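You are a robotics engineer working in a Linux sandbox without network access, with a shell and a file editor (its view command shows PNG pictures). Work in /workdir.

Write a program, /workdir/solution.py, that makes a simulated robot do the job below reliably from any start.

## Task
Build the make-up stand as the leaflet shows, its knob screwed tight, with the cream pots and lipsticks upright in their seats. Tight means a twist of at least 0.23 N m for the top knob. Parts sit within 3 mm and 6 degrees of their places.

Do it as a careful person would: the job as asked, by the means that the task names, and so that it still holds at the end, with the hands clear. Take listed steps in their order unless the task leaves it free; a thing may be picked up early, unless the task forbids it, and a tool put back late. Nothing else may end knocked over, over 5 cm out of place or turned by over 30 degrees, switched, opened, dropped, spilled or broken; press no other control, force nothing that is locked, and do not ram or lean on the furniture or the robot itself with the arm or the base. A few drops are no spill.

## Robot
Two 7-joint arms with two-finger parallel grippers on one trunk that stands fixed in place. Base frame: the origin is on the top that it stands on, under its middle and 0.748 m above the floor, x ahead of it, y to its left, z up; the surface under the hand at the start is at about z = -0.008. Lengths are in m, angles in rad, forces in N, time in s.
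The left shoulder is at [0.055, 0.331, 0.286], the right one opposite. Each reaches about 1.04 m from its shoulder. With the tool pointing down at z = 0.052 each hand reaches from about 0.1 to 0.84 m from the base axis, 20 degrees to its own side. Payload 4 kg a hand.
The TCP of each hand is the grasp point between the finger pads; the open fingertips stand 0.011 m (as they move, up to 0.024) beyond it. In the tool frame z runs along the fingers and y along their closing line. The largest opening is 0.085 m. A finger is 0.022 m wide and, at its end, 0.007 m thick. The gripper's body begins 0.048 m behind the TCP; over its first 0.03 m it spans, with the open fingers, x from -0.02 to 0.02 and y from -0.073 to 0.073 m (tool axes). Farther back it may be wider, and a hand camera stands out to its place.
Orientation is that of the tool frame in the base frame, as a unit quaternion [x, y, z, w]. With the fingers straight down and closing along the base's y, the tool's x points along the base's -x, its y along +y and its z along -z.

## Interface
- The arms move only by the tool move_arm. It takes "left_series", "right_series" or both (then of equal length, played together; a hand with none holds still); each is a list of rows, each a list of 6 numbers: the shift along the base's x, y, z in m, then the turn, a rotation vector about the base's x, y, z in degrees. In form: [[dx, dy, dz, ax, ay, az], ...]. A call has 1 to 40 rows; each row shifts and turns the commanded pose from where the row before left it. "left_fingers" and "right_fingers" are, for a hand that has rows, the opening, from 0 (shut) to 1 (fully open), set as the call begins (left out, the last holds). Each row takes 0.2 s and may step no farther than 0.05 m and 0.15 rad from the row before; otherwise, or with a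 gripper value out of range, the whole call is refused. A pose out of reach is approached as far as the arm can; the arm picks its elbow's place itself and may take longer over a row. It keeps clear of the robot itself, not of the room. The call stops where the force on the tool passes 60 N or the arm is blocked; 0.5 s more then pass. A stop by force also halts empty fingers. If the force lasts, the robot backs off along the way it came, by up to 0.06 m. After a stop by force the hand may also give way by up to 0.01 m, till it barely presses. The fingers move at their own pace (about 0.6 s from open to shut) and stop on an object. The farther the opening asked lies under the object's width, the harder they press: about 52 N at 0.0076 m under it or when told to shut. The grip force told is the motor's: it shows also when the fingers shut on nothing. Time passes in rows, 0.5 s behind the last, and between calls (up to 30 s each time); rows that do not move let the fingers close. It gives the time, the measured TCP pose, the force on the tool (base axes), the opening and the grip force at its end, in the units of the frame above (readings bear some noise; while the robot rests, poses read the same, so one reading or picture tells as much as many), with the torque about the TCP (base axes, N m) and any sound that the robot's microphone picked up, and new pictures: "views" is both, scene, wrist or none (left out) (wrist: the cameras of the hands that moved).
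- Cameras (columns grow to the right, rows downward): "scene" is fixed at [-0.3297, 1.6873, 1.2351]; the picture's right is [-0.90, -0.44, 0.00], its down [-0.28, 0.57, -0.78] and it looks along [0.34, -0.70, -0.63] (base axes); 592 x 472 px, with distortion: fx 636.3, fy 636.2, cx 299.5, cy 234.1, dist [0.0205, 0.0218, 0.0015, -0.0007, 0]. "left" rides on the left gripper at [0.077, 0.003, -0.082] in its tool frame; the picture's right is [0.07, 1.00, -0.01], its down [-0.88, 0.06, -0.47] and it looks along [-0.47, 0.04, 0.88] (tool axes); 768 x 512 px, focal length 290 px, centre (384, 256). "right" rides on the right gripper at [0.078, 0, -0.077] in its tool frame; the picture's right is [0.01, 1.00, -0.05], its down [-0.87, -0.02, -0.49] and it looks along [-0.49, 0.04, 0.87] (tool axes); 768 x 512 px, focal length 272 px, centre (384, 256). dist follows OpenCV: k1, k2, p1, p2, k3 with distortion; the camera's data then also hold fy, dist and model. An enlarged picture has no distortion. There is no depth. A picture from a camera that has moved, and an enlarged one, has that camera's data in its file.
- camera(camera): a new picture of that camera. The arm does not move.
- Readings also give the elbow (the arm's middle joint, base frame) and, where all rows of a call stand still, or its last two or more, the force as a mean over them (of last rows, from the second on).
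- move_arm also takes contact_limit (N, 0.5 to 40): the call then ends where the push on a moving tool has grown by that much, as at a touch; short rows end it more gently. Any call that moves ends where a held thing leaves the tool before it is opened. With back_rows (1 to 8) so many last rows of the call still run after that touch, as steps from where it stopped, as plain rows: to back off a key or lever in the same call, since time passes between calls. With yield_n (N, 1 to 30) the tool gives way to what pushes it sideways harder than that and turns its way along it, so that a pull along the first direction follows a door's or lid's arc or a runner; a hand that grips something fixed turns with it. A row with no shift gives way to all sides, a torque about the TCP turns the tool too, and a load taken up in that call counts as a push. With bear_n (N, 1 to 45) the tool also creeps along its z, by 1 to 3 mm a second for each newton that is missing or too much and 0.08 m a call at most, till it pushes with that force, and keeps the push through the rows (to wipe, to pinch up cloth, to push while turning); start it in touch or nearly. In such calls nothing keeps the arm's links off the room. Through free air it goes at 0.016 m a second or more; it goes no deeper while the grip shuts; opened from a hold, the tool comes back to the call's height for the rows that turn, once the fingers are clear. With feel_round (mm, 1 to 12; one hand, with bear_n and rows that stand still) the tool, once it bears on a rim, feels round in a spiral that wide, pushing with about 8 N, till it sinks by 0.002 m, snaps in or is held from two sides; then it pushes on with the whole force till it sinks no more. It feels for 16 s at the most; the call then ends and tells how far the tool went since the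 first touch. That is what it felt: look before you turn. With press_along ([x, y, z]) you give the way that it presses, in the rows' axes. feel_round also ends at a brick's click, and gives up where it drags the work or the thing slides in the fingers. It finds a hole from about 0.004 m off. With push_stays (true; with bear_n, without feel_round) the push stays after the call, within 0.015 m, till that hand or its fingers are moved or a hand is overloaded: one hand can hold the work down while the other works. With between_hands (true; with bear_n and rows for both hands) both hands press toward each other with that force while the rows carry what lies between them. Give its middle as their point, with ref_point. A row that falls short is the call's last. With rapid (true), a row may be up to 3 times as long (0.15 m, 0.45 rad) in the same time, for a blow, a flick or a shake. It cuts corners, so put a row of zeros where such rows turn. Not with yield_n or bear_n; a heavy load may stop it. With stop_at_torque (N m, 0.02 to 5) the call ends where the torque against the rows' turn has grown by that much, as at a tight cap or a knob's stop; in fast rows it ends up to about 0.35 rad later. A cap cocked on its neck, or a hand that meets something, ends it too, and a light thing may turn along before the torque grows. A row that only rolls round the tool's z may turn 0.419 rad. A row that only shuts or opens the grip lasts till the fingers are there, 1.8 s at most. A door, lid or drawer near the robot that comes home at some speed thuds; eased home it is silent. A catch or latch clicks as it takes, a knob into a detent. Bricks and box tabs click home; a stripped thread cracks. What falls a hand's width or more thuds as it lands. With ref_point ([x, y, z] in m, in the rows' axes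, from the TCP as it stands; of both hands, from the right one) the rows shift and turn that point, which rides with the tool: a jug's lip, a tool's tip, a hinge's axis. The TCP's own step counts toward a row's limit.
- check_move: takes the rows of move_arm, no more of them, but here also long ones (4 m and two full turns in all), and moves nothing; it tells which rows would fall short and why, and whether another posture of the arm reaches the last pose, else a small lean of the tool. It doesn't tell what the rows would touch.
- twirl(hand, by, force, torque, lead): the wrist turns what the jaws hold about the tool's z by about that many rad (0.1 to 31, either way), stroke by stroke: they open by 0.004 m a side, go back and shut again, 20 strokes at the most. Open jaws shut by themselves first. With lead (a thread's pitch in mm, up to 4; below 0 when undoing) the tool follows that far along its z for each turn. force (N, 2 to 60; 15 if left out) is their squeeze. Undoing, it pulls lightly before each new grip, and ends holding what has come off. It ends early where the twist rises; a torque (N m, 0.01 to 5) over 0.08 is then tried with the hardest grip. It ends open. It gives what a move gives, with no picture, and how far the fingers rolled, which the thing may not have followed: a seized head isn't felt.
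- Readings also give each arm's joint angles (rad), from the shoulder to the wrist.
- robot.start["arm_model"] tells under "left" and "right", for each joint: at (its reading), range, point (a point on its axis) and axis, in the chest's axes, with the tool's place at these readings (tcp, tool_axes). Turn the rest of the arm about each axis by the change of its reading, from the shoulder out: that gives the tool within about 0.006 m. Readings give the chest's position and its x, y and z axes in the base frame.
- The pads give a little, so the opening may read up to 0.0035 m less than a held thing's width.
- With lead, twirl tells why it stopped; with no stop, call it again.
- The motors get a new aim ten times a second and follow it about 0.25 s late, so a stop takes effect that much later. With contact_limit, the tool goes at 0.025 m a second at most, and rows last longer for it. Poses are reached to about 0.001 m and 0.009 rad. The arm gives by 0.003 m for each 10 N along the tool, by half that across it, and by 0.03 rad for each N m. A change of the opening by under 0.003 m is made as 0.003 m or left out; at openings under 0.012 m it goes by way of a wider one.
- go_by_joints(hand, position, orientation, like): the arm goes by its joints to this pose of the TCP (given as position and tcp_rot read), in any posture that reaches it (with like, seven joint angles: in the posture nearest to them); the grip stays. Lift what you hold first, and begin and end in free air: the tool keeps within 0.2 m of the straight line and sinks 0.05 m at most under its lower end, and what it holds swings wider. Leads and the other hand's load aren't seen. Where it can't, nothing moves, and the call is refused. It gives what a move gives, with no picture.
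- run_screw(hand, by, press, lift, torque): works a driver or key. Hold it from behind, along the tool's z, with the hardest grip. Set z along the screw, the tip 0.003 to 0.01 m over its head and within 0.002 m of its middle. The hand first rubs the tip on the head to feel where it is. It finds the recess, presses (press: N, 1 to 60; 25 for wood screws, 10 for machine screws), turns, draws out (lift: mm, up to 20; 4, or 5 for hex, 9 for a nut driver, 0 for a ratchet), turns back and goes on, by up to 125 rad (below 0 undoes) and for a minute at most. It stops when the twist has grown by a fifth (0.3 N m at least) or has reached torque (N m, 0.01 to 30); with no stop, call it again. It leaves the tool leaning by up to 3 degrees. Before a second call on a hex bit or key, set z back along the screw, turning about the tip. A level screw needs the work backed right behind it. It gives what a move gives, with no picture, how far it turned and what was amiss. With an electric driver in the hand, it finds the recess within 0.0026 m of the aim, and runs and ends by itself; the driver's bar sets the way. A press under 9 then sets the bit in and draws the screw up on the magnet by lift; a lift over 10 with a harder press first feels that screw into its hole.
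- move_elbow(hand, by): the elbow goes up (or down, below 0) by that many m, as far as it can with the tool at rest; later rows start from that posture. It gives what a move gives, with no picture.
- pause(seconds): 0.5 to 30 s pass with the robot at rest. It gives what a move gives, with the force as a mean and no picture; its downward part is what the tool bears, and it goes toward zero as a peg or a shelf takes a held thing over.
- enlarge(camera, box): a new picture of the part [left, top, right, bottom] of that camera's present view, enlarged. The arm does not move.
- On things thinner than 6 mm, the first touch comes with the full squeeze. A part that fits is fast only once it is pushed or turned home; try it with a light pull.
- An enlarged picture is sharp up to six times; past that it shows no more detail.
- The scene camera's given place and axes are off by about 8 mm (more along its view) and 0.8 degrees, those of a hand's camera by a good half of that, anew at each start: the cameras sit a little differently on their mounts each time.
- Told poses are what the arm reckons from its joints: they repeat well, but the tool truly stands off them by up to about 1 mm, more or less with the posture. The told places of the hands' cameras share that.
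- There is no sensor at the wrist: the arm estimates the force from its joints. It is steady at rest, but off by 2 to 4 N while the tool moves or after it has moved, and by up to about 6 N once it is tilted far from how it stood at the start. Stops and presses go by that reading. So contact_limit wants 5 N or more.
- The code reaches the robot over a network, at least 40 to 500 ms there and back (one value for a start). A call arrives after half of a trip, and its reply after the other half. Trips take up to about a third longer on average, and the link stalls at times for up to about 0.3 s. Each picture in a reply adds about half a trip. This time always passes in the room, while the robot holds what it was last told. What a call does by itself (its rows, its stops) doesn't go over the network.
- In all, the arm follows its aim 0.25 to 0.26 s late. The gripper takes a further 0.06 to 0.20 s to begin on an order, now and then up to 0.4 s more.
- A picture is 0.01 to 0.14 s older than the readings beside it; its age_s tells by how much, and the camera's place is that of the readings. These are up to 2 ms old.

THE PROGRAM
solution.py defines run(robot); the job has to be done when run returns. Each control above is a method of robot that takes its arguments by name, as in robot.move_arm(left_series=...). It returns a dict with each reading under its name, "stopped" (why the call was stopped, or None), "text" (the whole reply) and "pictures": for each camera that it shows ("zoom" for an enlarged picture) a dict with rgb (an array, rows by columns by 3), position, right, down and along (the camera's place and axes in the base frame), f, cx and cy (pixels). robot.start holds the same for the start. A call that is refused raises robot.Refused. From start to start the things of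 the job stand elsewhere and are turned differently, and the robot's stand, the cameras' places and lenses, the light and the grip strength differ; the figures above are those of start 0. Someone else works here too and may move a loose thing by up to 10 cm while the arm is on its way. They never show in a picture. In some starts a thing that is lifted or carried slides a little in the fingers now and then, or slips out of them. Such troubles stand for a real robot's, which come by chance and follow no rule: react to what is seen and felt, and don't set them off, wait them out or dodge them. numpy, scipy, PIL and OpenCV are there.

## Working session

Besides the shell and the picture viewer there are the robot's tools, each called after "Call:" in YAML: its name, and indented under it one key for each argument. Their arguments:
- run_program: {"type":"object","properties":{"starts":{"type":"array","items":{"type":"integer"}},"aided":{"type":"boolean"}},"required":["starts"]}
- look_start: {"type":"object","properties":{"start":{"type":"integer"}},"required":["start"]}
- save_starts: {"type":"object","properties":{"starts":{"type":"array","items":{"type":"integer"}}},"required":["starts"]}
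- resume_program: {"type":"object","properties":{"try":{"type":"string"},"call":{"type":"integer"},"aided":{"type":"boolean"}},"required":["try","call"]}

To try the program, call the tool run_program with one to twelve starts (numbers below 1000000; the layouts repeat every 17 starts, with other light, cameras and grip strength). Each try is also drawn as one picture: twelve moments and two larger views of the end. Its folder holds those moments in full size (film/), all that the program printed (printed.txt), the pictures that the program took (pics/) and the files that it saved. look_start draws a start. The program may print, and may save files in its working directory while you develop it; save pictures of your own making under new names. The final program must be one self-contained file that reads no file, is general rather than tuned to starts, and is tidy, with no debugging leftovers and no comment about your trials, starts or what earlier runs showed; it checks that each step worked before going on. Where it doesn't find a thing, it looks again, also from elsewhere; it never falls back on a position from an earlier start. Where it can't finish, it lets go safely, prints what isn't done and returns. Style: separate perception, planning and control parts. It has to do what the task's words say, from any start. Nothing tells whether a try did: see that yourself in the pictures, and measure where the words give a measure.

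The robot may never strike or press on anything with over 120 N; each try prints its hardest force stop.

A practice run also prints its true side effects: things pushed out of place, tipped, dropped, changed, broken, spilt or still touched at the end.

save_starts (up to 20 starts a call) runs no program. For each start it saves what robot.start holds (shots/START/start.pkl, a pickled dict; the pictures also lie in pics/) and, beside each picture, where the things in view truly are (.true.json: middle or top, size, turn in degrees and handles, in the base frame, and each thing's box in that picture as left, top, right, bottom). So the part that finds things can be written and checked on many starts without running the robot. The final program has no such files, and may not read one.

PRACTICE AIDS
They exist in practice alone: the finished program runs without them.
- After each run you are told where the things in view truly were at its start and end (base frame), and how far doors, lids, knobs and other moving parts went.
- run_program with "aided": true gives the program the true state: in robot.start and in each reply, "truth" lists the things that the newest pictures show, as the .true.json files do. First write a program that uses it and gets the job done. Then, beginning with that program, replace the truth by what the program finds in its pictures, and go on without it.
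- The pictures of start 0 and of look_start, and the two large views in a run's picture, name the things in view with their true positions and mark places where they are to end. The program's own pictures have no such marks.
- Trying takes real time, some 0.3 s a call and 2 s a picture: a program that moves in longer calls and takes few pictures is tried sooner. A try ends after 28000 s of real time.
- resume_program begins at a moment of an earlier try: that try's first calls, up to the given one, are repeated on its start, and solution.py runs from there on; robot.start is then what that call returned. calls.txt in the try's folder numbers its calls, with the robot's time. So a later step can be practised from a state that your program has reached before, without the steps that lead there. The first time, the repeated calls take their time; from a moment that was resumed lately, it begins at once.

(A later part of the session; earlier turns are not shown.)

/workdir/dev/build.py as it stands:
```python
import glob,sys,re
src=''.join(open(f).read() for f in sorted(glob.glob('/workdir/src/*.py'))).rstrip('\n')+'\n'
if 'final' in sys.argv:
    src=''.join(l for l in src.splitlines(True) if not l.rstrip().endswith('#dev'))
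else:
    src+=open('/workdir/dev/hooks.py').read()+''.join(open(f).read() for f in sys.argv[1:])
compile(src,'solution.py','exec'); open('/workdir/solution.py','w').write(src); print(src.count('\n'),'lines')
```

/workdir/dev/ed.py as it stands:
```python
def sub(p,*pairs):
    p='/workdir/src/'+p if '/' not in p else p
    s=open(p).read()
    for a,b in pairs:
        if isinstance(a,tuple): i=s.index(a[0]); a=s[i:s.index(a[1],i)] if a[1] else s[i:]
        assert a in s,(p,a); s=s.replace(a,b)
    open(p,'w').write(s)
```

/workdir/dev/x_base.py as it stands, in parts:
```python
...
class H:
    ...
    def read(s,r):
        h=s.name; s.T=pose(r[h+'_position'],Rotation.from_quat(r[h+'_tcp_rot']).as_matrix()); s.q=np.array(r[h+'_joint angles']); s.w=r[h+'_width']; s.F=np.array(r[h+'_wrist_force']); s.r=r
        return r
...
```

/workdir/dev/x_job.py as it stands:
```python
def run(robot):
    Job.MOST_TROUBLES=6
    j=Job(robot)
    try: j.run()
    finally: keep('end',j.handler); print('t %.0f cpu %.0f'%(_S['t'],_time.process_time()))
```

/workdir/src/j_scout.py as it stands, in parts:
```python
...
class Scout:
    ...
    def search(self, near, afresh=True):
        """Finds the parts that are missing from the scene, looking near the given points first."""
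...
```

```bash
cd /workdir
grep -v '    \. ' runs/023_start11/log.txt | awk '/SITE/{p=1} p' | grep -v 'slid_no\|presence' | cut -c1-6,13-120 | sed 's/  */ /g' | head -150
```

```text
 154.9 SITE [ 0.288 -0.035 -0.008] 2.145523350905086
 166.6 FIT 015 stand foot q 0.94 w 0.91 n 361 [ 0. -0.5 -0. 0.1 -0.1 29.8]
 166.6 PICK right large tier [0.475 0.207 0.006] cost 2.3 lean 20
 174.3 FIT 016 find large tier q 0.95 w 0.91 n 1508 [ 0.3 -0.1 -0.2 0. -0. 0.1]
 176.1 FIT 017 find large tier q 0.85 w 0.78 n 1112 [ 0.4 -0.2 -0.2 0. -0. 0. ]
 181.7 FIT 018 held large tier q 0.80 w 0.74 n 880 [ 0.4 0.3 0.9 -0.5 -0.3 -0. ]
 181.7 INSERT right large tier 1
 189.7 FIT 020 stand foot q 0.97 w 0.92 n 395 [0.2 0.3 0.4 0.1 0.1 0.3]
 191.8 FIT 021 held large tier q 0.70 w 0.65 n 883 [-0.7 -0.2 0.3 0.1 0.3 -0.1]
 200.8 FIT 023 held large tier q 0.74 w 0.71 n 814 [ 0.1 0.2 0.5 -0.3 -0.2 0. ]
 200.8 DOWN large tier 0 0 off [ 0.3 0.9 0.7 -0.2 -0.1 0.1]
 204.4 FIT 025 held large tier q 0.84 w 0.81 n 1110 [ 0.3 0.4 0.2 0. -0. 0.2]
 204.4 LEFT large tier off [ 0.3 0.4 0.2 0. -0. 0.2] 1.0
 204.4 PICK right long divider [ 0.272 -0.342 0.018] cost 0.8 lean 20
 214.8 FIT 026 find long divider q 0.94 w 0.36 n 642 [ 0.5 -0.2 -0.8 1.6 -1.2 0.2]
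 216.0 FIT 027 find long divider q 0.94 w 0.94 n 317 [-0.8 0.2 0. -0. 0. -0. ]
 220.6 FIT 028 held long divider q 0.92 w 0.92 n 155 [ 0.8 -0.2 0. 0.6 0.2 0.2]
 220.6 INSERT right long divider 4
 227.2 FIT 029 stand large tier q 0.83 w 0.78 n 1374 [-0.3 0.2 0.1 -0.1 0.2 0.2]
 227.2 FIT 030 held long divider q 1.00 w 1.00 n 154 [-0.2 -0.5 0.1 -0.5 0.4 -0.2]
 231.2 FIT 031 held long divider q 0.98 w 0.98 n 129 [ 0.3 0.7 -0. -0.1 -0.3 0.3]
 231.2 DOWN long divider 0 0 off [ 1. 0.9 1.2 0.1 -0.5 -0.1]
 233.8 FIT 032 held long divider q 0.99 w 0.99 n 304 [ 0.1 1.3 0.1 0.3 0.4 -0.2]
 233.8 LEFT long divider off [-0.1 1.4 0.1 0.3 0.4 -0.2] 1.0
 233.8 PICK right long divider [ 0.281 -0.307 0.018] cost 1.2 lean 20
 240.2 FIT 033 find long divider q 0.96 w 0.91 n 641 [-0.8 -0.6 -1.7 0.2 -0.4 -0.1]
 241.4 FIT 034 find long divider q 0.91 w 0.91 n 317 [-0.4 0.4 0.1 0. 0. -0.1]
 246.2 FIT 035 held long divider q 1.00 w 1.00 n 149 [ 0.1 0. 0.1 -0.3 0.3 0. ]
 246.2 INSERT right long divider 5
 252.5 FIT 036 stand large tier q 0.86 w 0.84 n 1236 [ 0. 0.7 0.5 -0. 0. 0.2]
 252.5 FIT 037 held long divider q 1.00 w 1.00 n 150 [ 0.1 0.6 -0.1 0.7 -0.1 -0.4]
 256.4 FIT 038 held long divider q 0.97 w 0.97 n 120 [ 0.2 -0.2 0. 0. -0.3 -0. ]
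 256.4 DOWN long divider 0 0 off [ 0. -0.2 0.9 0.3 -0.2 0. ]
 258.9 FIT 039 held long divider q 0.96 w 0.96 n 331 [ 0.1 -1.1 0.1 -0.4 0.5 0.2]
 258.9 LEFT long divider off [-0.1 -1.3 0.1 -0.4 0.5 0.2] 1.0
 258.9 PICK right long divider [0.311 0.194 0.018] cost 1.4 lean 20
 267.2 FIT 040 find long divider q 0.97 w 0.18 n 643 [-0.7 -0.2 -0.6 -1.2 0.2 -0.1]
 268.4 FIT 041 find long divider q 1.00 w 1.00 n 317 [ 0.6 -0.5 0. 0. 0. 0.1]
 272.9 FIT 042 held long divider q 0.99 w 0.99 n 154 [-0.6 0.7 -0.1 -0.3 0.6 -0.5]
 272.9 INSERT right long divider 2
 278.4 FIT 043 stand large tier q 0.91 w 0.81 n 1231 [ 0.4 -0.1 0.3 0.1 -0.1 0.2]
 278.4 FIT 044 held long divider q 1.00 w 1.00 n 151 [ 0.6 0.2 0. 0.8 0.1 -0. ]
 282.6 FIT 045 held long divider q 0.92 w 0.91 n 130 [-0.3 -0.2 -0. 0.4 0.6 0.3]
 282.6 DOWN long divider 0 0 off [-0.1 -0. 2.2 0.4 0.6 0.1]
 284.6 FIT 046 held long divider q 0.91 w 0.90 n 330 [ 1.1 0.2 0.1 0.1 -0.1 0.2]
 284.6 LEFT long divider off [ 1.2 0.2 0.1 0.1 -0.1 0.2] 1.0
 284.6 PICK left long divider [0.325 0.263 0.018] cost 2.1 lean 20
 300.6 FIT 047 find long divider q 0.99 w 0.98 n 687 [-0.5 -0.3 -0.6 0.2 0.4 0.2]
 301.8 FIT 048 find long divider q 0.93 w 0.91 n 287 [-0.8 1. 0.1 -0.2 0. 0.1]
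 306.8 FIT 049 held long divider q 0.97 w 0.97 n 154 [ 0.2 -0.1 -0. -0.4 0. 0.4]
 306.8 INSERT left long divider 3
 313.6 FIT 050 stand large tier q 0.92 w 0.80 n 1086 [ 0.2 -0.3 0.6 0.1 -0. 0.3]
 313.6 FIT 051 held long divider q 0.93 w 0.92 n 153 [ 0.4 0.5 0.1 0.4 -0.3 0.2]
 317.5 FIT 052 held long divider q 0.97 w 0.97 n 108 [ 0.2 -0.3 -0. -0.4 -1. -0.6]
 317.5 DOWN long divider 0 0 off [-0.1 -0.3 0.2 -0.2 -0.6 -0.7]
 319.4 FIT 053 held long divider q 0.98 w 0.98 n 297 [-1. 0. 0. -0.4 -0.5 -0.3]
 319.4 LEFT long divider off [-0.8 -0.2 0. -0.4 -0.5 -0.3] 1.0
 319.4 PICK left pot [0.098 0.131 0.011] cost 1.6 lean 30
 327.0 FIT 054 find pot q 0.99 w 0.97 n 345 [ 0.1 -0. 0.1 0.2 0.1 -2.2]
 328.2 FIT 055 find pot q 0.98 w 0.96 n 340 [-0.3 0.5 0.2 0. 0. -1.4]
 336.9 FIT 056 held pot q 0.79 w 0.75 n 245 [ 0.2 0.8 -0.3 -0.6 -0.2 -0. ]
 336.9 INSERT left pot 8
 343.4 FIT 058 stand large tier q 0.89 w 0.73 n 638 [-0.5 0. -0.5 0. 0. -0.4]
 343.4 FIT 059 held pot q 0.80 w 0.76 n 244 [-0.5 -0.1 0.3 -0.3 1.1 0. ]
 346.8 FIT 061 held pot q 0.72 w 0.66 n 176 [-0. -0.2 0.2 0. -0.5 0. ]
 346.8 DOWN pot 0 0 off [ 0.6 0.4 -0.1 0.1 -0.4 -0.2]
 349.1 FIT 063 held pot q 0.79 w 0.69 n 276 [ 0.9 0.1 0.2 0. -0.1 0. ]
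 349.1 LEFT pot off [ 0.9 0.1 0.2 0. -0.1 0. ] 0.9230769230769231
 349.1 PICK left pot [ 0.432 -0.081 0.011] cost 1.6 lean 30
 352.9 FIT 065 find pot q 1.00 w 0.99 n 345 [-0.5 -0.7 0. -0.1 -0.1 -1.1]
 354.1 FIT 066 find pot q 0.91 w 0.80 n 341 [-0.4 -0. -0.4 0.1 -0.1 -1.7]
 365.0 FIT 067 held pot q 0.79 w 0.76 n 244 [-0.9 -0.5 -0. 0.3 -0.2 0. ]
 365.0 INSERT left pot 7
 372.8 FIT 069 stand large tier q 0.90 w 0.77 n 555 [ 1.5 0.5 0.3 0.1 0. -0.3]
 372.8 FIT 070 held pot q 0.80 w 0.76 n 244 [ 0. 0.1 0.2 -0. 0. 0. ]
 376.1 FIT 072 held pot q 0.97 w 0.86 n 69 [ 0.7 -0.6 -0. -0.8 0.4 0. ]
 376.1 DOWN pot 0 0 off [ 0.4 -0.3 0.1 -0.8 0.2 -0.2]
 378.3 FIT 073 held pot q 0.82 w 0.70 n 275 [ 0.3 -0.3 0.1 -0.3 -0.1 -0. ]
 378.3 LEFT pot off [ 0.3 -0.4 0.1 -0.3 -0.1 -0. ] 0.9230769230769231
 378.3 PICK left pot [0.424 0.058 0.011] cost 1.5 lean 30
 382.8 FIT 075 find pot q 0.97 w 0.93 n 347 [-1. 0.1 0.7 -0. -0. 0.3]
 383.9 FIT 076 find pot q 0.89 w 0.80 n 341 [ 0.2 -0.3 -0.5 -0.1 -0. -2.5]
 388.7 FIT 077 held pot q 0.80 w 0.76 n 250 [-0.8 1.2 -0.8 -0.4 -0. 0.1]
 388.7 INSERT left pot 6
 396.0 FIT 079 stand large tier q 0.86 w 0.71 n 604 [ 0.1 0.2 -0.3 0.1 0. 0.2]
 396.0 FIT 080 held pot q 0.80 w 0.76 n 248 [ 0.5 -0.2 -0.6 0. 0.2 0.1]
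 399.4 FIT 082 held pot q 0.73 w 0.69 n 180 [ 0.4 -0.1 0.7 0.2 -0.7 -0. ]
 399.4 DOWN pot 0 0 off [-0.2 0.4 -0.3 0.1 -0.5 -0.4]
 401.7 FIT 084 held pot q 0.77 w 0.70 n 271 [-0.6 0.1 -0.2 -0.8 3.3 0. ]
 401.7 LEFT pot off [-1.6 -0.1 -0.2 -0.8 3.3 0. ] 1.0
 401.7 PICK right pot [ 0.44 -0.161 0.012] cost 2.9 lean 10
 418.4 FIT 086 find pot q 1.00 w 1.00 n 343 [-0.3 -0. 0. -0.1 -0.1 0.6]
 419.6 FIT 087 find pot q 0.99 w 0.98 n 344 [-0.2 0. -0.2 -0. -0. -0. ]
 424.6 FIT 088 held pot q 0.84 w 0.77 n 258 [ 0.6 0.1 -0.1 0.4 -0.2 0. ]
 424.6 INSERT right pot 9
 430.9 FIT 090 stand large tier q 0.79 w 0.65 n 627 [-1.4 -0.1 0.2 0. -0.1 -0.1]
 430.9 FIT 091 held pot q 0.84 w 0.77 n 258 [ 0. -0.1 -0.2 0.3 -0.1 0. ]
 434.2 FIT 093 held pot q 0.76 w 0.70 n 195 [ 0. -0.3 -0. -0.2 0.1 -0. ]
 434.2 DOWN pot 0 0 off [ 0.3 -0.4 -0.3 -0.2 0.2 -0. ]
 436.8 FIT 095 held pot q 0.87 w 0.71 n 289 [-0. -0.2 -0.2 0.6 0.2 -0. ]
 436.8 LEFT pot off [-0.1 -0. -0.2 0.6 0.2 -0. ] 1.0
 436.8 PICK right sleeve [ 0.323 -0.162 0.028] cost 1.0 lean 10
 442.8 FIT 097 find sleeve q 1.00 w 0.99 n 268 [ 0.3 0.1 0.4 -0.3 -0. 0.2]
 444.6 FIT 098 find sleeve q 0.92 w 0.88 n 277 [ 0.1 -0. -0. -0. 0. -0. ]
 449.8 FIT 099 held sleeve q 0.86 w 0.79 n 222 [-0.6 0.3 -0.1 -0.3 -0.5 0.1]
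 449.8 INSERT right sleeve 10
 454.9 FIT 101 stand large tier q 0.75 w 0.69 n 1317 [-0. 0.4 0.6 -0.1 -0.1 -0.2]
 454.9 FIT 102 stand foot q 0.68 w 0.64 n 159 [ 0.3 -0.2 0. 0. 0. 0.6]
 454.9 FIT 103 held sleeve q 0.89 w 0.83 n 216 [ 0.1 -0.6 -0.2 -0. -0.1 0.1]
 462.8 FIT 104 held sleeve q 0.78 w 0.58 n 174 [-0.5 0.2 -0. -0.3 -0.1 -0.1]
 462.8 DOWN sleeve 0 0 off [ 0.3 0.1 -0.3 -0.3 -0.3 -0.4]
 464.9 FIT 106 held sleeve q 0.85 w 0.78 n 231 [ 0.5 0.6 -0.1 -0.4 0. -0.2]
 464.9 LEFT sleeve off [ 0.5 0.4 -0.1 -0.4 0. -0.2] 1.0
 464.9 PICK right small tier [ 0.547 -0.404 0.007] cost 0.9 lean 0
 473.6 FIT 108 find small tier q 0.84 w 0.83 n 1140 [ 0.5 -0. -0. 0. -0. -0. ]
 475.1 FIT 109 find small tier q 0.78 w 0.73 n 947 [ 0.1 -0.2 -0.1 0. 0. 0. ]
 480.2 FIT 110 held small tier q 0.76 w 0.68 n 776 [-0. -0.1 -0.2 -0.1 0.2 -0. ]
 480.2 INSERT right small tier 11
 491.6 FIT 112 stand large tier q 0.63 w 0.41 n 785 [ 1. 0.9 -0.1 -0.1 0.3 -0.2]
 491.6 FIT 113 stand foot q 0.73 w 0.49 n 161 [-0.5 -1.3 0. -0. 0. -0.5]
 494.0 FIT 114 held small tier q 0.88 w 0.86 n 773 [-0.5 -0. 0.5 0.2 0. 0. ]
 498.9 FIT 115 held small tier q 0.88 w 0.84 n 764 [ 0.5 0.3 -0.6 -0.1 0. 0.1]
 498.9 DOWN small tier 0 0 off [ 0.9 0.4 -0.7 -0.1 -0.1 0.1]
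 500.9 FIT 116 held small tier q 0.90 w 0.86 n 969 [ 1.1 0.4 -0.7 -0. 0. 0. ]
 500.9 LEFT small tier off [ 1.1 0.4 -0.7 -0. 0. 0. ] 1.0
 500.9 PICK right short divider [0.314 0.229 0.015] cost 1.5 lean 20
 511.1 FIT 117 find short divider q 0.96 w 0.65 n 410 [ 0.3 0.2 -1.3 -3.4 -1.4 0.4]
 512.3 FIT 118 find short divider q 1.00 w 1.00 n 223 [-0.1 -0.4 0.1 -0. 0. 0.2]
 517.4 FIT 119 held short divider q 0.99 w 0.99 n 95 [ 0.6 0. 0.1 -0.3 -0.1 -0. ]
 517.4 INSERT right short divider 12
 523.0 FIT 120 stand small tier q 0.97 w 0.94 n 973 [ 0.9 0.4 -0.8 0. 0. 0. ]
 523.0 FIT 121 held short divider q 0.99 w 0.99 n 97 [-0. 0.1 -0. 0.2 0.2 -0.1]
 527.0 FIT 122 held short divider q 0.99 w 0.99 n 64 [-0.2 -0.1 -0. 0.1 0.2 0.2]
 527.0 DOWN short divider 0 0 off [ 0. 0.1 0.2 0.1 -0.3 0.1]
 529.0 FIT 123 held short divider q 0.98 w 0.97 n 210 [ 1. 0.1 0.1 0.4 -0.4 0.2]
 529.0 LEFT short divider off [ 1.2 0.2 0.1 0.4 -0.4 0.2] 0.96875
 529.0 PICK right short divider [0.307 0.16 0.013] cost 1.7 lean 20
 534.8 FIT 124 find short divider q 0.95 w 0.10 n 451 [ 1.2 -0. -0.1 -0.9 0.9 1.6]
 536.0 FIT 125 find short divider q 0.95 w 0.94 n 222 [ 0.6 0.1 0.1 -0. -0. 0.4]
 540.7 FIT 126 held short divider q 1.00 w 1.00 n 100 [ 0.2 -0.1 0. 0.1 0.4 -0.1]
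 540.7 INSERT right short divider 15
 548.2 FIT 127 stand small tier q 0.94 w 0.87 n 891 [ 0. -0.1 0.3 -0. 0. -0.4]
 548.2 FIT 128 held short divider q 1.00 w 1.00 n 94 [-0.1 -0.2 0. 0.2 0.3 -0.1]
 552.2 FIT 129 held short divider q 0.96 w 0.96 n 57 [ 0. 0.4 -0.1 0.2 -0.3 -0.2]
 552.2 DOWN short divider 0 0 off [ 0.1 0.6 -0.3 0.1 -0.3 0.1]
 554.1 FIT 130 held short divider q 0.93 w 0.93 n 219 [-0.3 -0.9 0.1 -0.5 0.3 0.2]
 554.1 LEFT short divider off [-0.4 -1.1 0.1 -0.5 0.3 0.2] 1.0
 554.1 PICK right short divider [ 0.277 -0.273 0.013] cost 1.6 lean 20
 561.5 FIT 131 find short divider q 0.97 w 0.46 n 402 [-0.2 0.8 -1. 3.3 -0.8 0. ]
 562.8 FIT 132 find short divider q 0.95 w 0.54 n 181 [-0.2 -0.5 0. -0. 0. -0.2]
```

```bash
cd /workdir && cat > dev/sm.py <<'E'
import sys,re,glob
for run in [r for a in sys.argv[1:] for r in sorted(glob.glob('/workdir/runs/'+(a if '_' in a else a+'_*')))]:
    L=open(run+'/log.txt').read().split('\n'); print('==',run.split('/')[-1]); out=[]
    for i,l in enumerate(L):
        t=l[:6].strip(); x=re.sub(' +',' ',l[12:].strip()); num=lambda:[float(v) for v in re.search(r'\[(.*?)\]',x).group(1).split()]
        show=x.startswith(('TROUBLE','SET DOWN','no route','TIGHT')) or 'heard' in x or 'blocked' in x or 'passed' in x
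        if x.startswith('DOWN'): show=num()[2]>=2.5 or ' 0 0 off' not in x
        if x.startswith('LEFT'): v=num(); show=max(map(abs,v[:3]))>1.8 or max(map(abs,v[3:]))>2.5
        if x.startswith('FIT') and '_no' not in x:
            q=float(re.search(r'q (\S+)',x).group(1)); show=q<.55 or ' slid ' in x or (' cal ' not in x and max(map(abs,num()[:3]))>2.5)
        if show: print('  ',t,x[:130])
E
python dev/sm.py 023; awk '/TIGHTEN/{p=1} p' runs/023_start11/log.txt | cut -c1-6,13-150 | sed 's/  */ /g' | head -64
```

```text
== 023_start11
   401.7 LEFT pot off [-1.6 -0.1 -0.2 -0.8 3.3 0. ] 1.0
   597.6 FIT 146 slid short divider q 0.97 w 0.96 n 100 [ 1. 2.3 2.5 0.2 -0.4 -0. ]
   625.5 TIGHTEN right 0.0 0.3884931590315142
   649.5 FIT 162 knob knob q 0.84 w 0.66 n 153 [-0.3 -0.1 7.6 -0. 0. 0. ]
   840.9 FIT 163 knob knob q 0.25 w 0.12 n 163 [-0.6 -0.5 5. -0. -0. -0. ]
   840.9 TROUBLE the knob binds before it is down
   842.8 TIGHTEN right 0.0 1.0545584355532058
   856.2 FIT 164 stand large tier q 0.62 w 0.57 n 513 [-4.4 3.2 -0.8 0. 0.1 -4.8]
   880.6 FIT 167 knob knob q 0.18 w 0.08 n 164 [ 0.4 -0. 4.1 -0. -0. 0. ]
   880.6 TROUBLE the knob binds before it is down
   882.7 TIGHTEN right 0.0 1.0476316504987697
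   894.6 FIT 168 stand large tier q 0.60 w 0.55 n 484 [-6. 4.4 -0.4 0. 0. -6.6]
   919.8 FIT 171 knob knob q 0.20 w 0.07 n 164 [-0.3 -0.4 4.9 -0. -0. 0. ]
   919.8 TROUBLE the knob binds before it is down
   921.7 TIGHTEN left 0.0 1.0093280082351939
   936.6 FIT 172 stand large tier q 0.57 w 0.53 n 342 [-5.7 7.9 -0.1 0.1 0. -5.1]
   960.8 FIT 175 knob knob q 0.10 w 0.06 n 135 [-0.5 0.7 -0.9 -0. -0. 0. ]
== 023_start2
   224.5 SET DOWN left foot [ 0.28 0.12 -0.001]
   255.5 TROUBLE the large tier is no longer where it was
   272.8 TROUBLE the large tier is no longer where it was
   290.1 TROUBLE the large tier is no longer where it was
   307.5 TROUBLE the large tier is no longer where it was
   325.0 TROUBLE the large tier is no longer where it was
   342.6 TROUBLE the large tier is no longer where it was
== 023_start4
   300.8 FIT 047 slid long divider q 0.88 w 0.87 n 164 [ 0.9 0.3 -0.5 0.8 -2.8 -0. ]
   305.0 DOWN long divider 0 0 off [-1.2 0.4 17.4 -0. 0.6 -0.2]
   308.8 DOWN long divider 0 0 off [-0.2 0.6 16.9 0. -0.2 0.1]
   312.6 DOWN long divider 1 0 off [ 1. 0.3 0.3 -0.3 0.7 0.2]
   379.6 FIT 068 held pot q 0.32 w 0.21 n 191 [ 0.3 -0.1 -0.1 0.6 -0.2 -0. ]
   379.6 FIT 069 slid pot q 0.76 w 0.74 n 237 [ 0.2 0.9 3.3 11.1 -5.9 -0. ]
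   379.6 DOWN pot 0 0 off [ 1.9 4.2 6. 11. -6. -0. ]
   446.5 LEFT pot off [ 1.5 -0.4 -0.4 -1.5 -2.7 -0. ] 1.0
   483.5 FIT 105 held pot q 0.36 w 0.27 n 190 [-0.3 -0.6 -0.3 -1.3 0.5 0. ]
   483.5 FIT 106 slid pot q 0.61 w 0.54 n 228 [ 0.7 1.2 0.3 -12.1 5.9 -0. ]
   636.4 FIT 145 slid short divider q 0.93 w 0.92 n 97 [ 0.1 0.7 0.1 1.3 0.5 -0.4]
   640.9 DOWN short divider 0 0 off [ 1. -0.4 12.2 -0.3 -0.4 -0. ]
   646.8 FIT 150 slid short divider q 0.78 w 0.54 n 232 [ 1.6 -4.2 6.8 -5. -2.2 0.7]
   646.8 LEFT short divider off [ 2.2 -5.7 6.9 -5. -2.2 0.7] 0.96875
   646.8 TROUBLE the short divider does not sit well
   681.8 FIT 159 find short divider q 0.55 w 0.14 n 495 [-1.4 3.3 0.4 0.1 0.5 -0.2]
   692.3 FIT 165 slid short divider q 0.99 w 0.95 n 105 [ -1. 4.4 -12.3 -4. -2.3 -0.1]
   725.3 TROUBLE the knob did not stay in its place
   979.9 TROUBLE a knob is nowhere to be seen
   1229.6 TROUBLE a knob is nowhere to be seen
   1475.1 TROUBLE a knob is nowhere to be seen
   1729.0 TROUBLE a knob is nowhere to be seen
 625.5 TIGHTEN right 0.0 0.3884931590315142
 629.1 . r [ 415.1 -353. 365.1] F [-2.7, 1.9, -2.9] w 43.3 g 0.0 Mz -0.12 
 632.0 . r [ 200.3 -572.1 495. ] F [-1.6, 2.3, -2.3] w 43.3 g 0.1 Mz -0.02 
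 633.0 . r [ 200.7 -571.9 454.2] F [-1.6, 1.2, -1.7] w 43.3 g 0.1 Mz 0.09 
 636.2 . l [343. 68.8 165. ] F [0.2, 0.0, -0.2] w 53.1 g 0.0 Mz 0.11 
 637.4 . l [343.4 69.7 84.9] F [0.4, 0.7, -0.4] w 53.1 g 0.0 Mz 0.16 
 638.6 . l [343.7 69.7 84.6] F [0.2, 1.5, 0.8] w 16.4 g 0.1 Mz 0.17 
 638.6 FIT 160 stand large tier q 0.66 w 0.57 n 505 [-0.2 0. 0.1 -0. 0.1 0.6]
 639.7 . l [342.3 68.7 85.4] F [0.8, 0.3, 0.0] w 16.4 g 0.1 Mz 0.17 
 641.7 . l [332.4 49.9 57.6] F [0.0, 1.9, 1.7] w 16.4 g 0.1 Mz 0.23 
 642.7 . l [332.4 49.9 57.5] F [-0.1, 2.0, 1.7] w 6.7 g 0.0 Mz 0.24 
 645.8 . r [ 398. -350.3 374.2] F [-0.5, 1.5, -2.2] w 43.3 g 0.1 Mz -0.25 
 648.8 . r [291. -33.6 288.5] F [1.2, 2.0, -2.5] w 43.3 g 0.1 Mz 0.04 
 649.5 . r [292.4 -34.4 249.6] F [-1.3, 4.0, -0.3] w 43.3 g 0.0 Mz 0.03 
 649.5 FIT 161 stand small tier q 0.79 w 0.68 n 1032 [ 0.3 0.3 0.6 0.1 0. -0.7]
 649.5 FIT 162 knob knob q 0.84 w 0.66 n 153 [-0.3 -0.1 7.6 -0. 0. 0. ]
 651.1 . r [290.4 -34. 208.9] F [-2.1, 2.5, -2.2] w 43.3 g 0.0 Mz 0.03 
 653.5 . r [291.3 -34.2 209.3] F [-2.2, 1.9, -2.1] w 43.3 g 0.0 Mz 0.09 
 654.9 . r [290.2 -33.3 187.3] F [-1.5, 2.2, -2.2] w 43.3 g 0.1 Mz 0.29 
 656.4 . r [290.2 -33.8 187.5] F [-0.5, 1.5, -2.5] w 30.4 g 43.6 Mz -0.03 
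 665.7 . r [290.1 -33.4 186.3] F [-1.1, 1.9, -1.9] w 30.4 g 43.8 Mz -0.02 
 667.5 . r [290. -33.3 187.4] F [-0.3, 1.7, -1.8] w 43.3 g 0.0 Mz -0.16 
 672.3 . r [289.7 -33.7 187. ] F [0.5, 1.6, -2.0] w 43.3 g 0.0 Mz -0.17 
 673.1 . r [291.5 -34. 185.9] F [-0.1, 0.7, -2.4] w 43.3 g 0.1 Mz -0.21 
 674.8 . r [291.3 -33.3 186.3] F [-0.6, 1.4, -2.4] w 30.4 g 44.3 Mz -0.09 
 684.5 . r [291.6 -33.4 185.4] F [-0.7, 3.7, -4.3] w 30.4 g 44.1 Mz -0.12 
 686.3 . r [291. -33.6 186.1] F [-0.6, 2.4, -2.3] w 43.3 g 0.0 Mz -0.09 
 690.9 . r [291.7 -33.7 186.7] F [0.2, 1.0, -1.7] w 43.3 g 0.0 Mz -0.06 
 691.7 . r [290.6 -33.3 185.2] F [0.0, 1.5, -0.8] w 43.3 g 0.1 Mz 0.10 
 693.3 . r [290.9 -34.1 185.1] F [0.2, 2.2, -1.0] w 30.9 g 44.1 Mz -0.17 
 709.4 . r [290.8 -34.1 184.2] F [-1.4, 2.4, -5.1] w 30.9 g 43.3 Mz -0.13 
 711.4 . r [290.5 -34. 185. ] F [-1.3, 2.3, -3.6] w 43.3 g 0.1 Mz -0.30 
 716.1 . r [291.2 -33.8 185.6] F [0.1, 2.5, -3.5] w 43.3 g 0.1 Mz -0.16 
 716.9 . r [291. -33.8 184.3] F [-0.6, 2.1, -3.4] w 43.3 g 0.0 Mz -0.01 
 718.6 . r [290.5 -34. 184.5] F [-0.5, 3.8, -2.7] w 30.9 g 44.3 Mz 0.14 
 728.0 . r [290.3 -33.7 183.7] F [-0.9, 2.8, -1.7] w 30.9 g 43.5 Mz -0.09 
 729.9 . r [290.7 -33.9 184. ] F [-0.8, 2.7, -3.0] w 43.3 g 0.0 Mz -0.09 
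 734.6 . r [290.9 -33.6 183.9] F [-1.1, 1.4, -2.7] w 43.3 g 0.0 Mz 0.05 
 735.4 . r [290.9 -33.6 183.8] F [-1.0, 1.3, -2.7] w 43.3 g 0.1 Mz 0.12 
 736.9 . r [290.9 -33.7 183.9] F [-1.2, 1.5, -2.4] w 30.4 g 44.0 Mz 0.12 
 745.5 . r [291. -34.6 183.1] F [0.1, 0.4, -0.7] w 30.4 g 44.4 Mz -0.10 
 746.5 . r [291.1 -34.4 184.3] F [-1.2, 2.1, -1.1] w 43.3 g 0.0 Mz -0.21 
 751.1 . r [291. -34.2 184.3] F [-1.7, 2.0, -1.9] w 43.3 g 0.1 Mz -0.12 
 751.9 . r [290.7 -34. 182.4] F [-1.8, 2.3, -2.1] w 43.3 g 0.1 Mz -0.01 
 753.6 . r [291. -34.4 182.5] F [-1.3, -0.7, -1.6] w 30.9 g 44.1 Mz -0.08 
 763.4 . r [290.8 -33.9 181.5] F [-0.2, 3.0, -4.9] w 30.9 g 44.1 Mz 0.08 
 765.3 . r [290.9 -33.9 182.2] F [-0.5, 2.4, -2.2] w 43.3 g 0.0 Mz 0.01 
 770.0 . r [291.4 -33.9 182. ] F [1.6, 1.8, -3.8] w 43.3 g 0.0 Mz -0.18 
 770.8 . r [291.3 -34.2 181.9] F [0.3, 1.5, -4.0] w 43.3 g 0.1 Mz -0.23 
 772.4 . r [291.4 -34. 182.1] F [0.3, 1.4, -3.3] w 30.9 g 43.6 Mz -0.38 
 773.5 . r [291.4 -34.1 182.1] F [-0.4, 3.1, -1.3] w 30.9 g 44.0 Mz -0.14 stopped in row 3 (right hand): the torque grew by the amount asked;
 774.4 . r [291.4 -34.1 182.1] F [-1.6, 2.5, -1.4] w 30.9 g 43.9 Mz 0.05 
 775.4 . r [291.4 -34.1 182.1] F [-1.1, 3.6, -1.0] w 30.9 g 43.8 Mz -0.02 
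 776.4 . r [291.4 -34.2 182. ] F [-1.2, 4.0, -1.7] w 30.9 g 43.6 Mz -0.25 
 777.4 . r [291.4 -34.2 182. ] F [-1.8, 2.8, -1.7] w 30.9 g 43.4 Mz 0.07 
 778.3 . r [291.4 -34.3 182. ] F [-1.8, 2.4, -2.3] w 30.9 g 43.5 Mz 0.07 
 779.3 . r [291.4 -34.3 182. ] F [-1.3, 3.1, -1.5] w 30.9 g 44.1 Mz -0.14 
 780.3 . r [291.4 -34.3 182. ] F [-0.2, 3.7, -2.0] w 30.9 g 43.6 Mz -0.02 
 781.2 . r [291.4 -34.4 182. ] F [-0.5, 4.1, -2.2] w 30.9 g 43.4 Mz -0.03 
 782.2 . r [291.4 -34.4 182. ] F [0.1, 2.6, -2.3] w 30.9 g 43.5 Mz -0.11 
 783.2 . r [291.4 -34.4 182. ] F [-0.6, 3.0, -3.1] w 30.9 g 43.8 Mz -0.02 
 784.2 . r [291.2 -34.4 182.2] F [-1.2, 3.4, -2.8] w 30.9 g 43.8 Mz -0.09 
 785.1 . r [291.2 -34.4 182.1] F [-1.4, 2.6, -2.5] w 30.9 g 44.0 Mz 0.08 
 786.1 . r [291.1 -34.4 182.1] F [-1.8, 2.7, -2.7] w 30.9 g 43.5 Mz -0.01 
```

```bash
cd /workdir && wc -l src/* && cat src/k_handler.py
```

```text
   122 src/a_geom.py
   269 src/b_shapes.py
   193 src/c_fit.py
   327 src/d_find.py
    52 src/dd_close.py
   127 src/e_scene.py
    77 src/f_kin.py
   181 src/g_space.py
   276 src/h_plan.py
   181 src/i_arm.py
   183 src/j_scout.py
   218 src/k_handler.py
   130 src/l_job.py
  2336 total
# =====================================================================================
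# Control: picking up, putting down and screwing
# =====================================================================================

class Handler(Scout):
    """Handles parts, guided by the camera of the hand that does it."""

    # Where to try next if a part does not go in: mm across and along the fingers' closing line.
    NUDGES = [(0, 0), (0, 0), (1, 0), (-1, 0), (0, 0.8), (0, -0.8), (2, 0), (-2, 0),
              (1.2, 0.8), (-1.2, -0.8), (1.2, -0.8), (-1.2, 0.8)]
    TIGHT = 0.42  # N m; well above what is asked, as the reading is rough
    STROKE, PITCH = 4.8, 1.25  # of the wrist in rad, of the knob's thread in mm

    def _hover(self, options, height, opening=None, make_way=True):
        """Goes to a height above the first of the options that can be reached, and returns its tool pose."""
        tools = [raised(option.tool, height) for option in options[:12]]
        above = [option._replace(tool=tool, joints=option.arm.kinematics.follow([option.joints], tool[None], 6)[0][0])
                 for option, tool in zip(options, tools)]
        return raised(self.go(above, opening, make_way).tool, -height)

    def _check_neighbours(self, arm, point):
        """Makes sure that the loose parts round a point are where they were."""
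        view, scene = arm.wide_view(), self.scene
        gone = [thing for thing in scene.loose if norm(thing.middle - point) < 0.25 and is_gone(thing, view, scene.near(thing))]
        if gone:
            shot("gone", view, gone[0])  #dev
            scene.lose(gone)
            raise Trouble(f"a {gone[0].kind} is no longer where it was")

    def _refind(self, thing, views, first):
        found = refound(self.scene.settled(thing) if first else thing, views, self.scene.near(thing), first)
        if not found:
            self.scene.lose([thing])
            raise Trouble(f"the {thing.kind} is no longer where it was")
        thing.pose = found.pose

    def pick(self, transfer):
        _, arm, thing, hold, grasp, joints = transfer
        note("PICK", arm.name, thing.kind, thing.middle, "cost %.1f lean %.0f" % (transfer.cost, 180 - tilt_of(grasp) / DEG))  #dev
        self._hover([Option(0, arm, thing.pose @ grasp, joints)], HOVER, hold.opening)
        self._check_neighbours(arm, thing.middle)
        views, above = [], arm.pose
        if may_sit_askew(thing) and self.shift(arm, [above[:3, 1] * side + UP * up for up in (0, 0.05) for side in (0.06, -0.06)]):
            views.append(arm.look(thing.corners))
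            arm.move(above)
        self._refind(thing, views + [arm.look(thing.corners)], first=True)
        arm.move(raised(thing.pose @ grasp, hold.depth + 0.01))
        self._refind(thing, [arm.look(thing.corners)], first=False)
        arm.move(raised(thing.pose @ grasp, hold.depth + 0.003))
        if arm.feel(thing.pose @ grasp) > 3 * MM:
            raise Trouble(f"the fingers met something on their way to the {thing.kind}")
        load = thing.at(inverse(arm.pose) @ thing.pose)
        if not (arm.grip_gently if thing.kind == "pot" else arm.grip)(hold.width):
            arm.open_to(hold.opening)
            raise Trouble(f"the fingers did not get hold of the {thing.kind}")
        self.scene.lose([thing])
        arm.load, arm.hold = load, hold
        arm.move(raised(arm.pose, 0.012), raised(arm.pose, 0.04))
        self._check_load(arm)

    def _check_load(self, arm):
        """Looks how the load sits in the fingers."""
        held = arm.held
        view = arm.look(held.corners, of_load=True)
        fit = gripped(held, view, self.scene.near(held), arm.pose)
        if fit.quality > 0.3:
            arm.load = held.at(inverse(arm.pose) @ fit.pose)

    def _carry(self, arm, goal, symmetry, height):
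        """Takes the load to a height above a goal, and returns the like turn in which it arrives."""
        tools = goal @ like_turns(symmetry) @ inverse(arm.load.pose)
        options = self.planner.options(arm, self.planner.space(self.scene), tools, hand_balls(arm.hold.opening), height, -3 * MM)
        return inverse(goal) @ self._hover(by_cost(options), height) @ arm.load.pose

    @staticmethod
    def _lower(arm, goal, entry):
        """Takes the load down to a goal, by feel from where it may meet something."""
        tool = goal @ inverse(arm.load.pose)
        if arm.pose[2, 3] > tool[2, 3] + entry + 0.015:
            arm.move(raised(tool, entry + 0.012))
        arm.move(raised(tool, entry + 0.004))
        arm.feel(raised(tool, -MM))

    @staticmethod
    def release(arm):
        """Lets go of the load, lifts the fingers clear of it, and returns it."""
        thing, arm.load = arm.held, None
        arm.open_to(arm.hold.opening)
        arm.rise_to(arm.pose[2, 3] + arm.hold.depth + 0.02)
        return thing

    def set_down(self, arm, goal):
        """Stands the load on the table."""
        note("SET DOWN", arm.name, arm.load.kind, goal[:3, 3])  #dev
        goal = goal @ self._carry(arm, goal, arm.load.shape.symmetry, HOVER)
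        self._check_load(arm)
        self._lower(arm, goal, 0.01)
        self._check_load(arm)
        if arm.held.corners[:, 2].min() > goal[2, 3] + 4 * MM:
            raise Trouble(f"something is in the way where the {arm.load.kind} was to stand")
        self.scene.take_in(self.release(arm))

    def _sight_stand(self, arm, place):
        """Finds the stand anew with the loaded hand above a place. A tier in the hand has to be held aside for that."""
        scene, above = self.scene, arm.pose
        anchors = [scene.part_at(anchor) for anchor in scene.anchors(place)]
        if "tier" in place.kind:
            marks = [anchors[0].corners[::9], apply(scene.stand, np.outer(np.linspace(110, STUD_TOP, 9), UP) * scene.unit)]
            shifts = [heading(turn * DEG) * way for turn in range(0, 360, 30) for way in (0.1, 0.14, 0.18)]
            self.shift(arm, sorted(shifts, key=lambda shift: 3 * norm(shift) - sum(
                in_sight(points, arm.outlook(shifted(above, shift))).mean() for points in marks)))
            if place.kind == "large tier":
                self._check_neighbours(arm, scene.stand[:3, 3])
        for anchor in scene.anchors(place):
            if not scene.sight_stand(anchor, place, arm.look(scene.bare_corners(anchor))):
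                raise Trouble(f"the {anchor.kind} is not where it was")
        if arm.pose is not above:
            arm.move(above)

    def insert(self, arm, place):
        """Puts the load into its place on the stand."""
        scene = self.scene
        note("INSERT", arm.name, place.kind, scene.places.index(place))  #dev
        turn = self._carry(arm, scene.goal(place), arm.load.shape.symmetry, place.entry + 0.03)
        self._sight_stand(arm, place)
        self._check_load(arm)
        goal, closing, entry = scene.goal(place) @ turn, arm.pose[:3, 1], place.entry
        for across, along in self.NUDGES:
            self._lower(arm, shifted(goal, (across * np.cross(closing, UP) + along * closing) * MM), entry)
            self._check_load(arm)
            entry = arm.held.pose[2, 3] - goal[2, 3]
            note("DOWN", place.kind, across, along, "off", (difference(arm.held.pose, goal) / np.repeat([MM, DEG], 3)).round(1))  #dev
            if entry < 2.5 * MM:
                break
            arm.rise_to(arm.pose[2, 3] + 0.008)
            self._check_load(arm)
        else:
            raise Trouble(f"the {place.kind} does not go into its place")
        part = self.release(arm).at(goal)
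        view, others = arm.look(part.corners), scene.near(part)
        found = part.at(gripped(part, view, others, arm.pose).pose)
        note("LEFT", place.kind, "off", (difference(found.pose, goal) / np.repeat([MM, DEG], 3)).round(1), presence(found, view, others))  #dev
        if presence(found, view, others) < 0.3:
            raise Dropped(f"the {place.kind} did not stay in its place")
        if (gap(found.pose, goal) > [3 * MM, 6 * DEG]).any():
            scene.take_in(found)
            raise Trouble(f"the {place.kind} does not sit well")
        scene.filled.append(place)

    def _straddle(self, option):
        """Puts the fingers loosely round a long divider, which keeps the stand from turning."""
        scene, arm = self.scene, option.arm
        tier = scene.steps[1][0]
        tool = inverse(scene.stand) @ option.tool
        self.go([option._replace(tool=option.tool @ pose(-STRADDLING_WAY * UP))], STRADDLING_WIDTH)
        if not scene.sight_stand(tier, Place("hand", tool), arm.look(scene.bare_corners(tier))):
            raise Trouble("the large tier is not where it was")
        arm.move(scene.stand @ tool @ pose(-STRADDLING_WAY * UP))
        arm.way_out = arm.pose
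        if arm.feel(scene.stand @ tool) > 5 * MM:
            raise Trouble("the fingers met something on their way to hold the stand")
        arm.open_to(7.5 * MM)

    def tighten(self, place):
        """Screws the knob down with one hand while the other holds the stand."""
        scene, plan = self.scene, self.planner.screwing(self.scene)
        if not plan:
            raise NoRoute("the hands have no room to screw the knob down")
        holding, turning = plan
        arm, hold = turning.arm, holds(scene.part_at(place), scene.unit)[0]
        note("TIGHTEN", arm.name, holding.cost, turning.cost)  #dev
        self._straddle(holding)
        self._hover([turning], HOVER, hold.opening, make_way=False)
        if not scene.sight_stand(scene.anchors(place)[0], place, arm.look(scene.bare_corners(scene.anchors(place)[0]))):
            raise Trouble("the small tier is not where it was")
        axes, free_twists = turning.tool[:3, :3], []
        grip_height = hold.grasps[hold.costs.argmin()][2, 3]
        knob = self._sight_knob(arm, place)
        arm.move(pose(knob + UP * (grip_height + hold.depth + 0.005), axes))
        for _ in range(14):
            arm.roll(arm.room_to_roll() - self.STROKE - 0.5, 0.4)
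            if arm.feel(pose(knob + UP * grip_height, tool_axes(yaw_of(arm.pose)))) > 3 * MM or not arm.grip(hold.width):
                raise Trouble("the fingers did not get hold of the knob")
            sink = min(self.STROKE / (2 * math.pi) * self.PITCH * scene.unit, max(knob[2] - scene.part_at(place).pose[2, 3], 0))
            arm.roll(self.STROKE, 0.12, sink, stop_at_torque=0.3)
            free_twists += [] if arm.stopped else [arm.twist]
            tight = arm.stopped and arm.inch_round(np.median(free_twists or [0]) + self.TIGHT)
            arm.open_to(hold.opening)
            if tight:
                arm.rise_to(arm.pose[2, 3] + hold.depth + 0.02)
                if self._sight_knob(arm, place)[2] > scene.part_at(place).pose[2, 3] + 3 * MM:
                    raise Trouble("the knob binds before it is down")
                return
            knob = knob - UP * sink
        raise Trouble("the knob does not get tight")

    def _sight_knob(self, arm, place):
        """Where the knob is on its thread."""
        seated, others = self.scene.part_at(place), self.scene.built(but=place)
        view = arm.look(seated.corners, 0.02)
        start = slide([seated.at(raised(seated.pose, up)) for up in np.arange(0, place.proud + 2 * MM, MM)], view, others, 0.5 * MM)
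        fit = Fit(start, [view], [0.0005, 0.0005, 0.002, 0.003, 0.003, 0.003], others, 2 * MM, spacing=fine_spacing(start))
        shot("knob", view, seated, fit, others)  #dev
        if presence(start, view, others) < 0.3:
            self.scene.filled.remove(place)
            raise Dropped("the knob has come off")
        return fit.pose[:3, 3]

    def back_off(self, arm):
        """Takes an arm out of whatever it was doing."""
        if arm.way_out is not None:
            way_out, arm.way_out = arm.way_out, None
            arm.open_to(STRADDLING_WIDTH)
            arm.move(way_out)
        elif not arm.load and arm.squeeze > 0.5:
            arm.open_to(arm.width + 0.0125)
```

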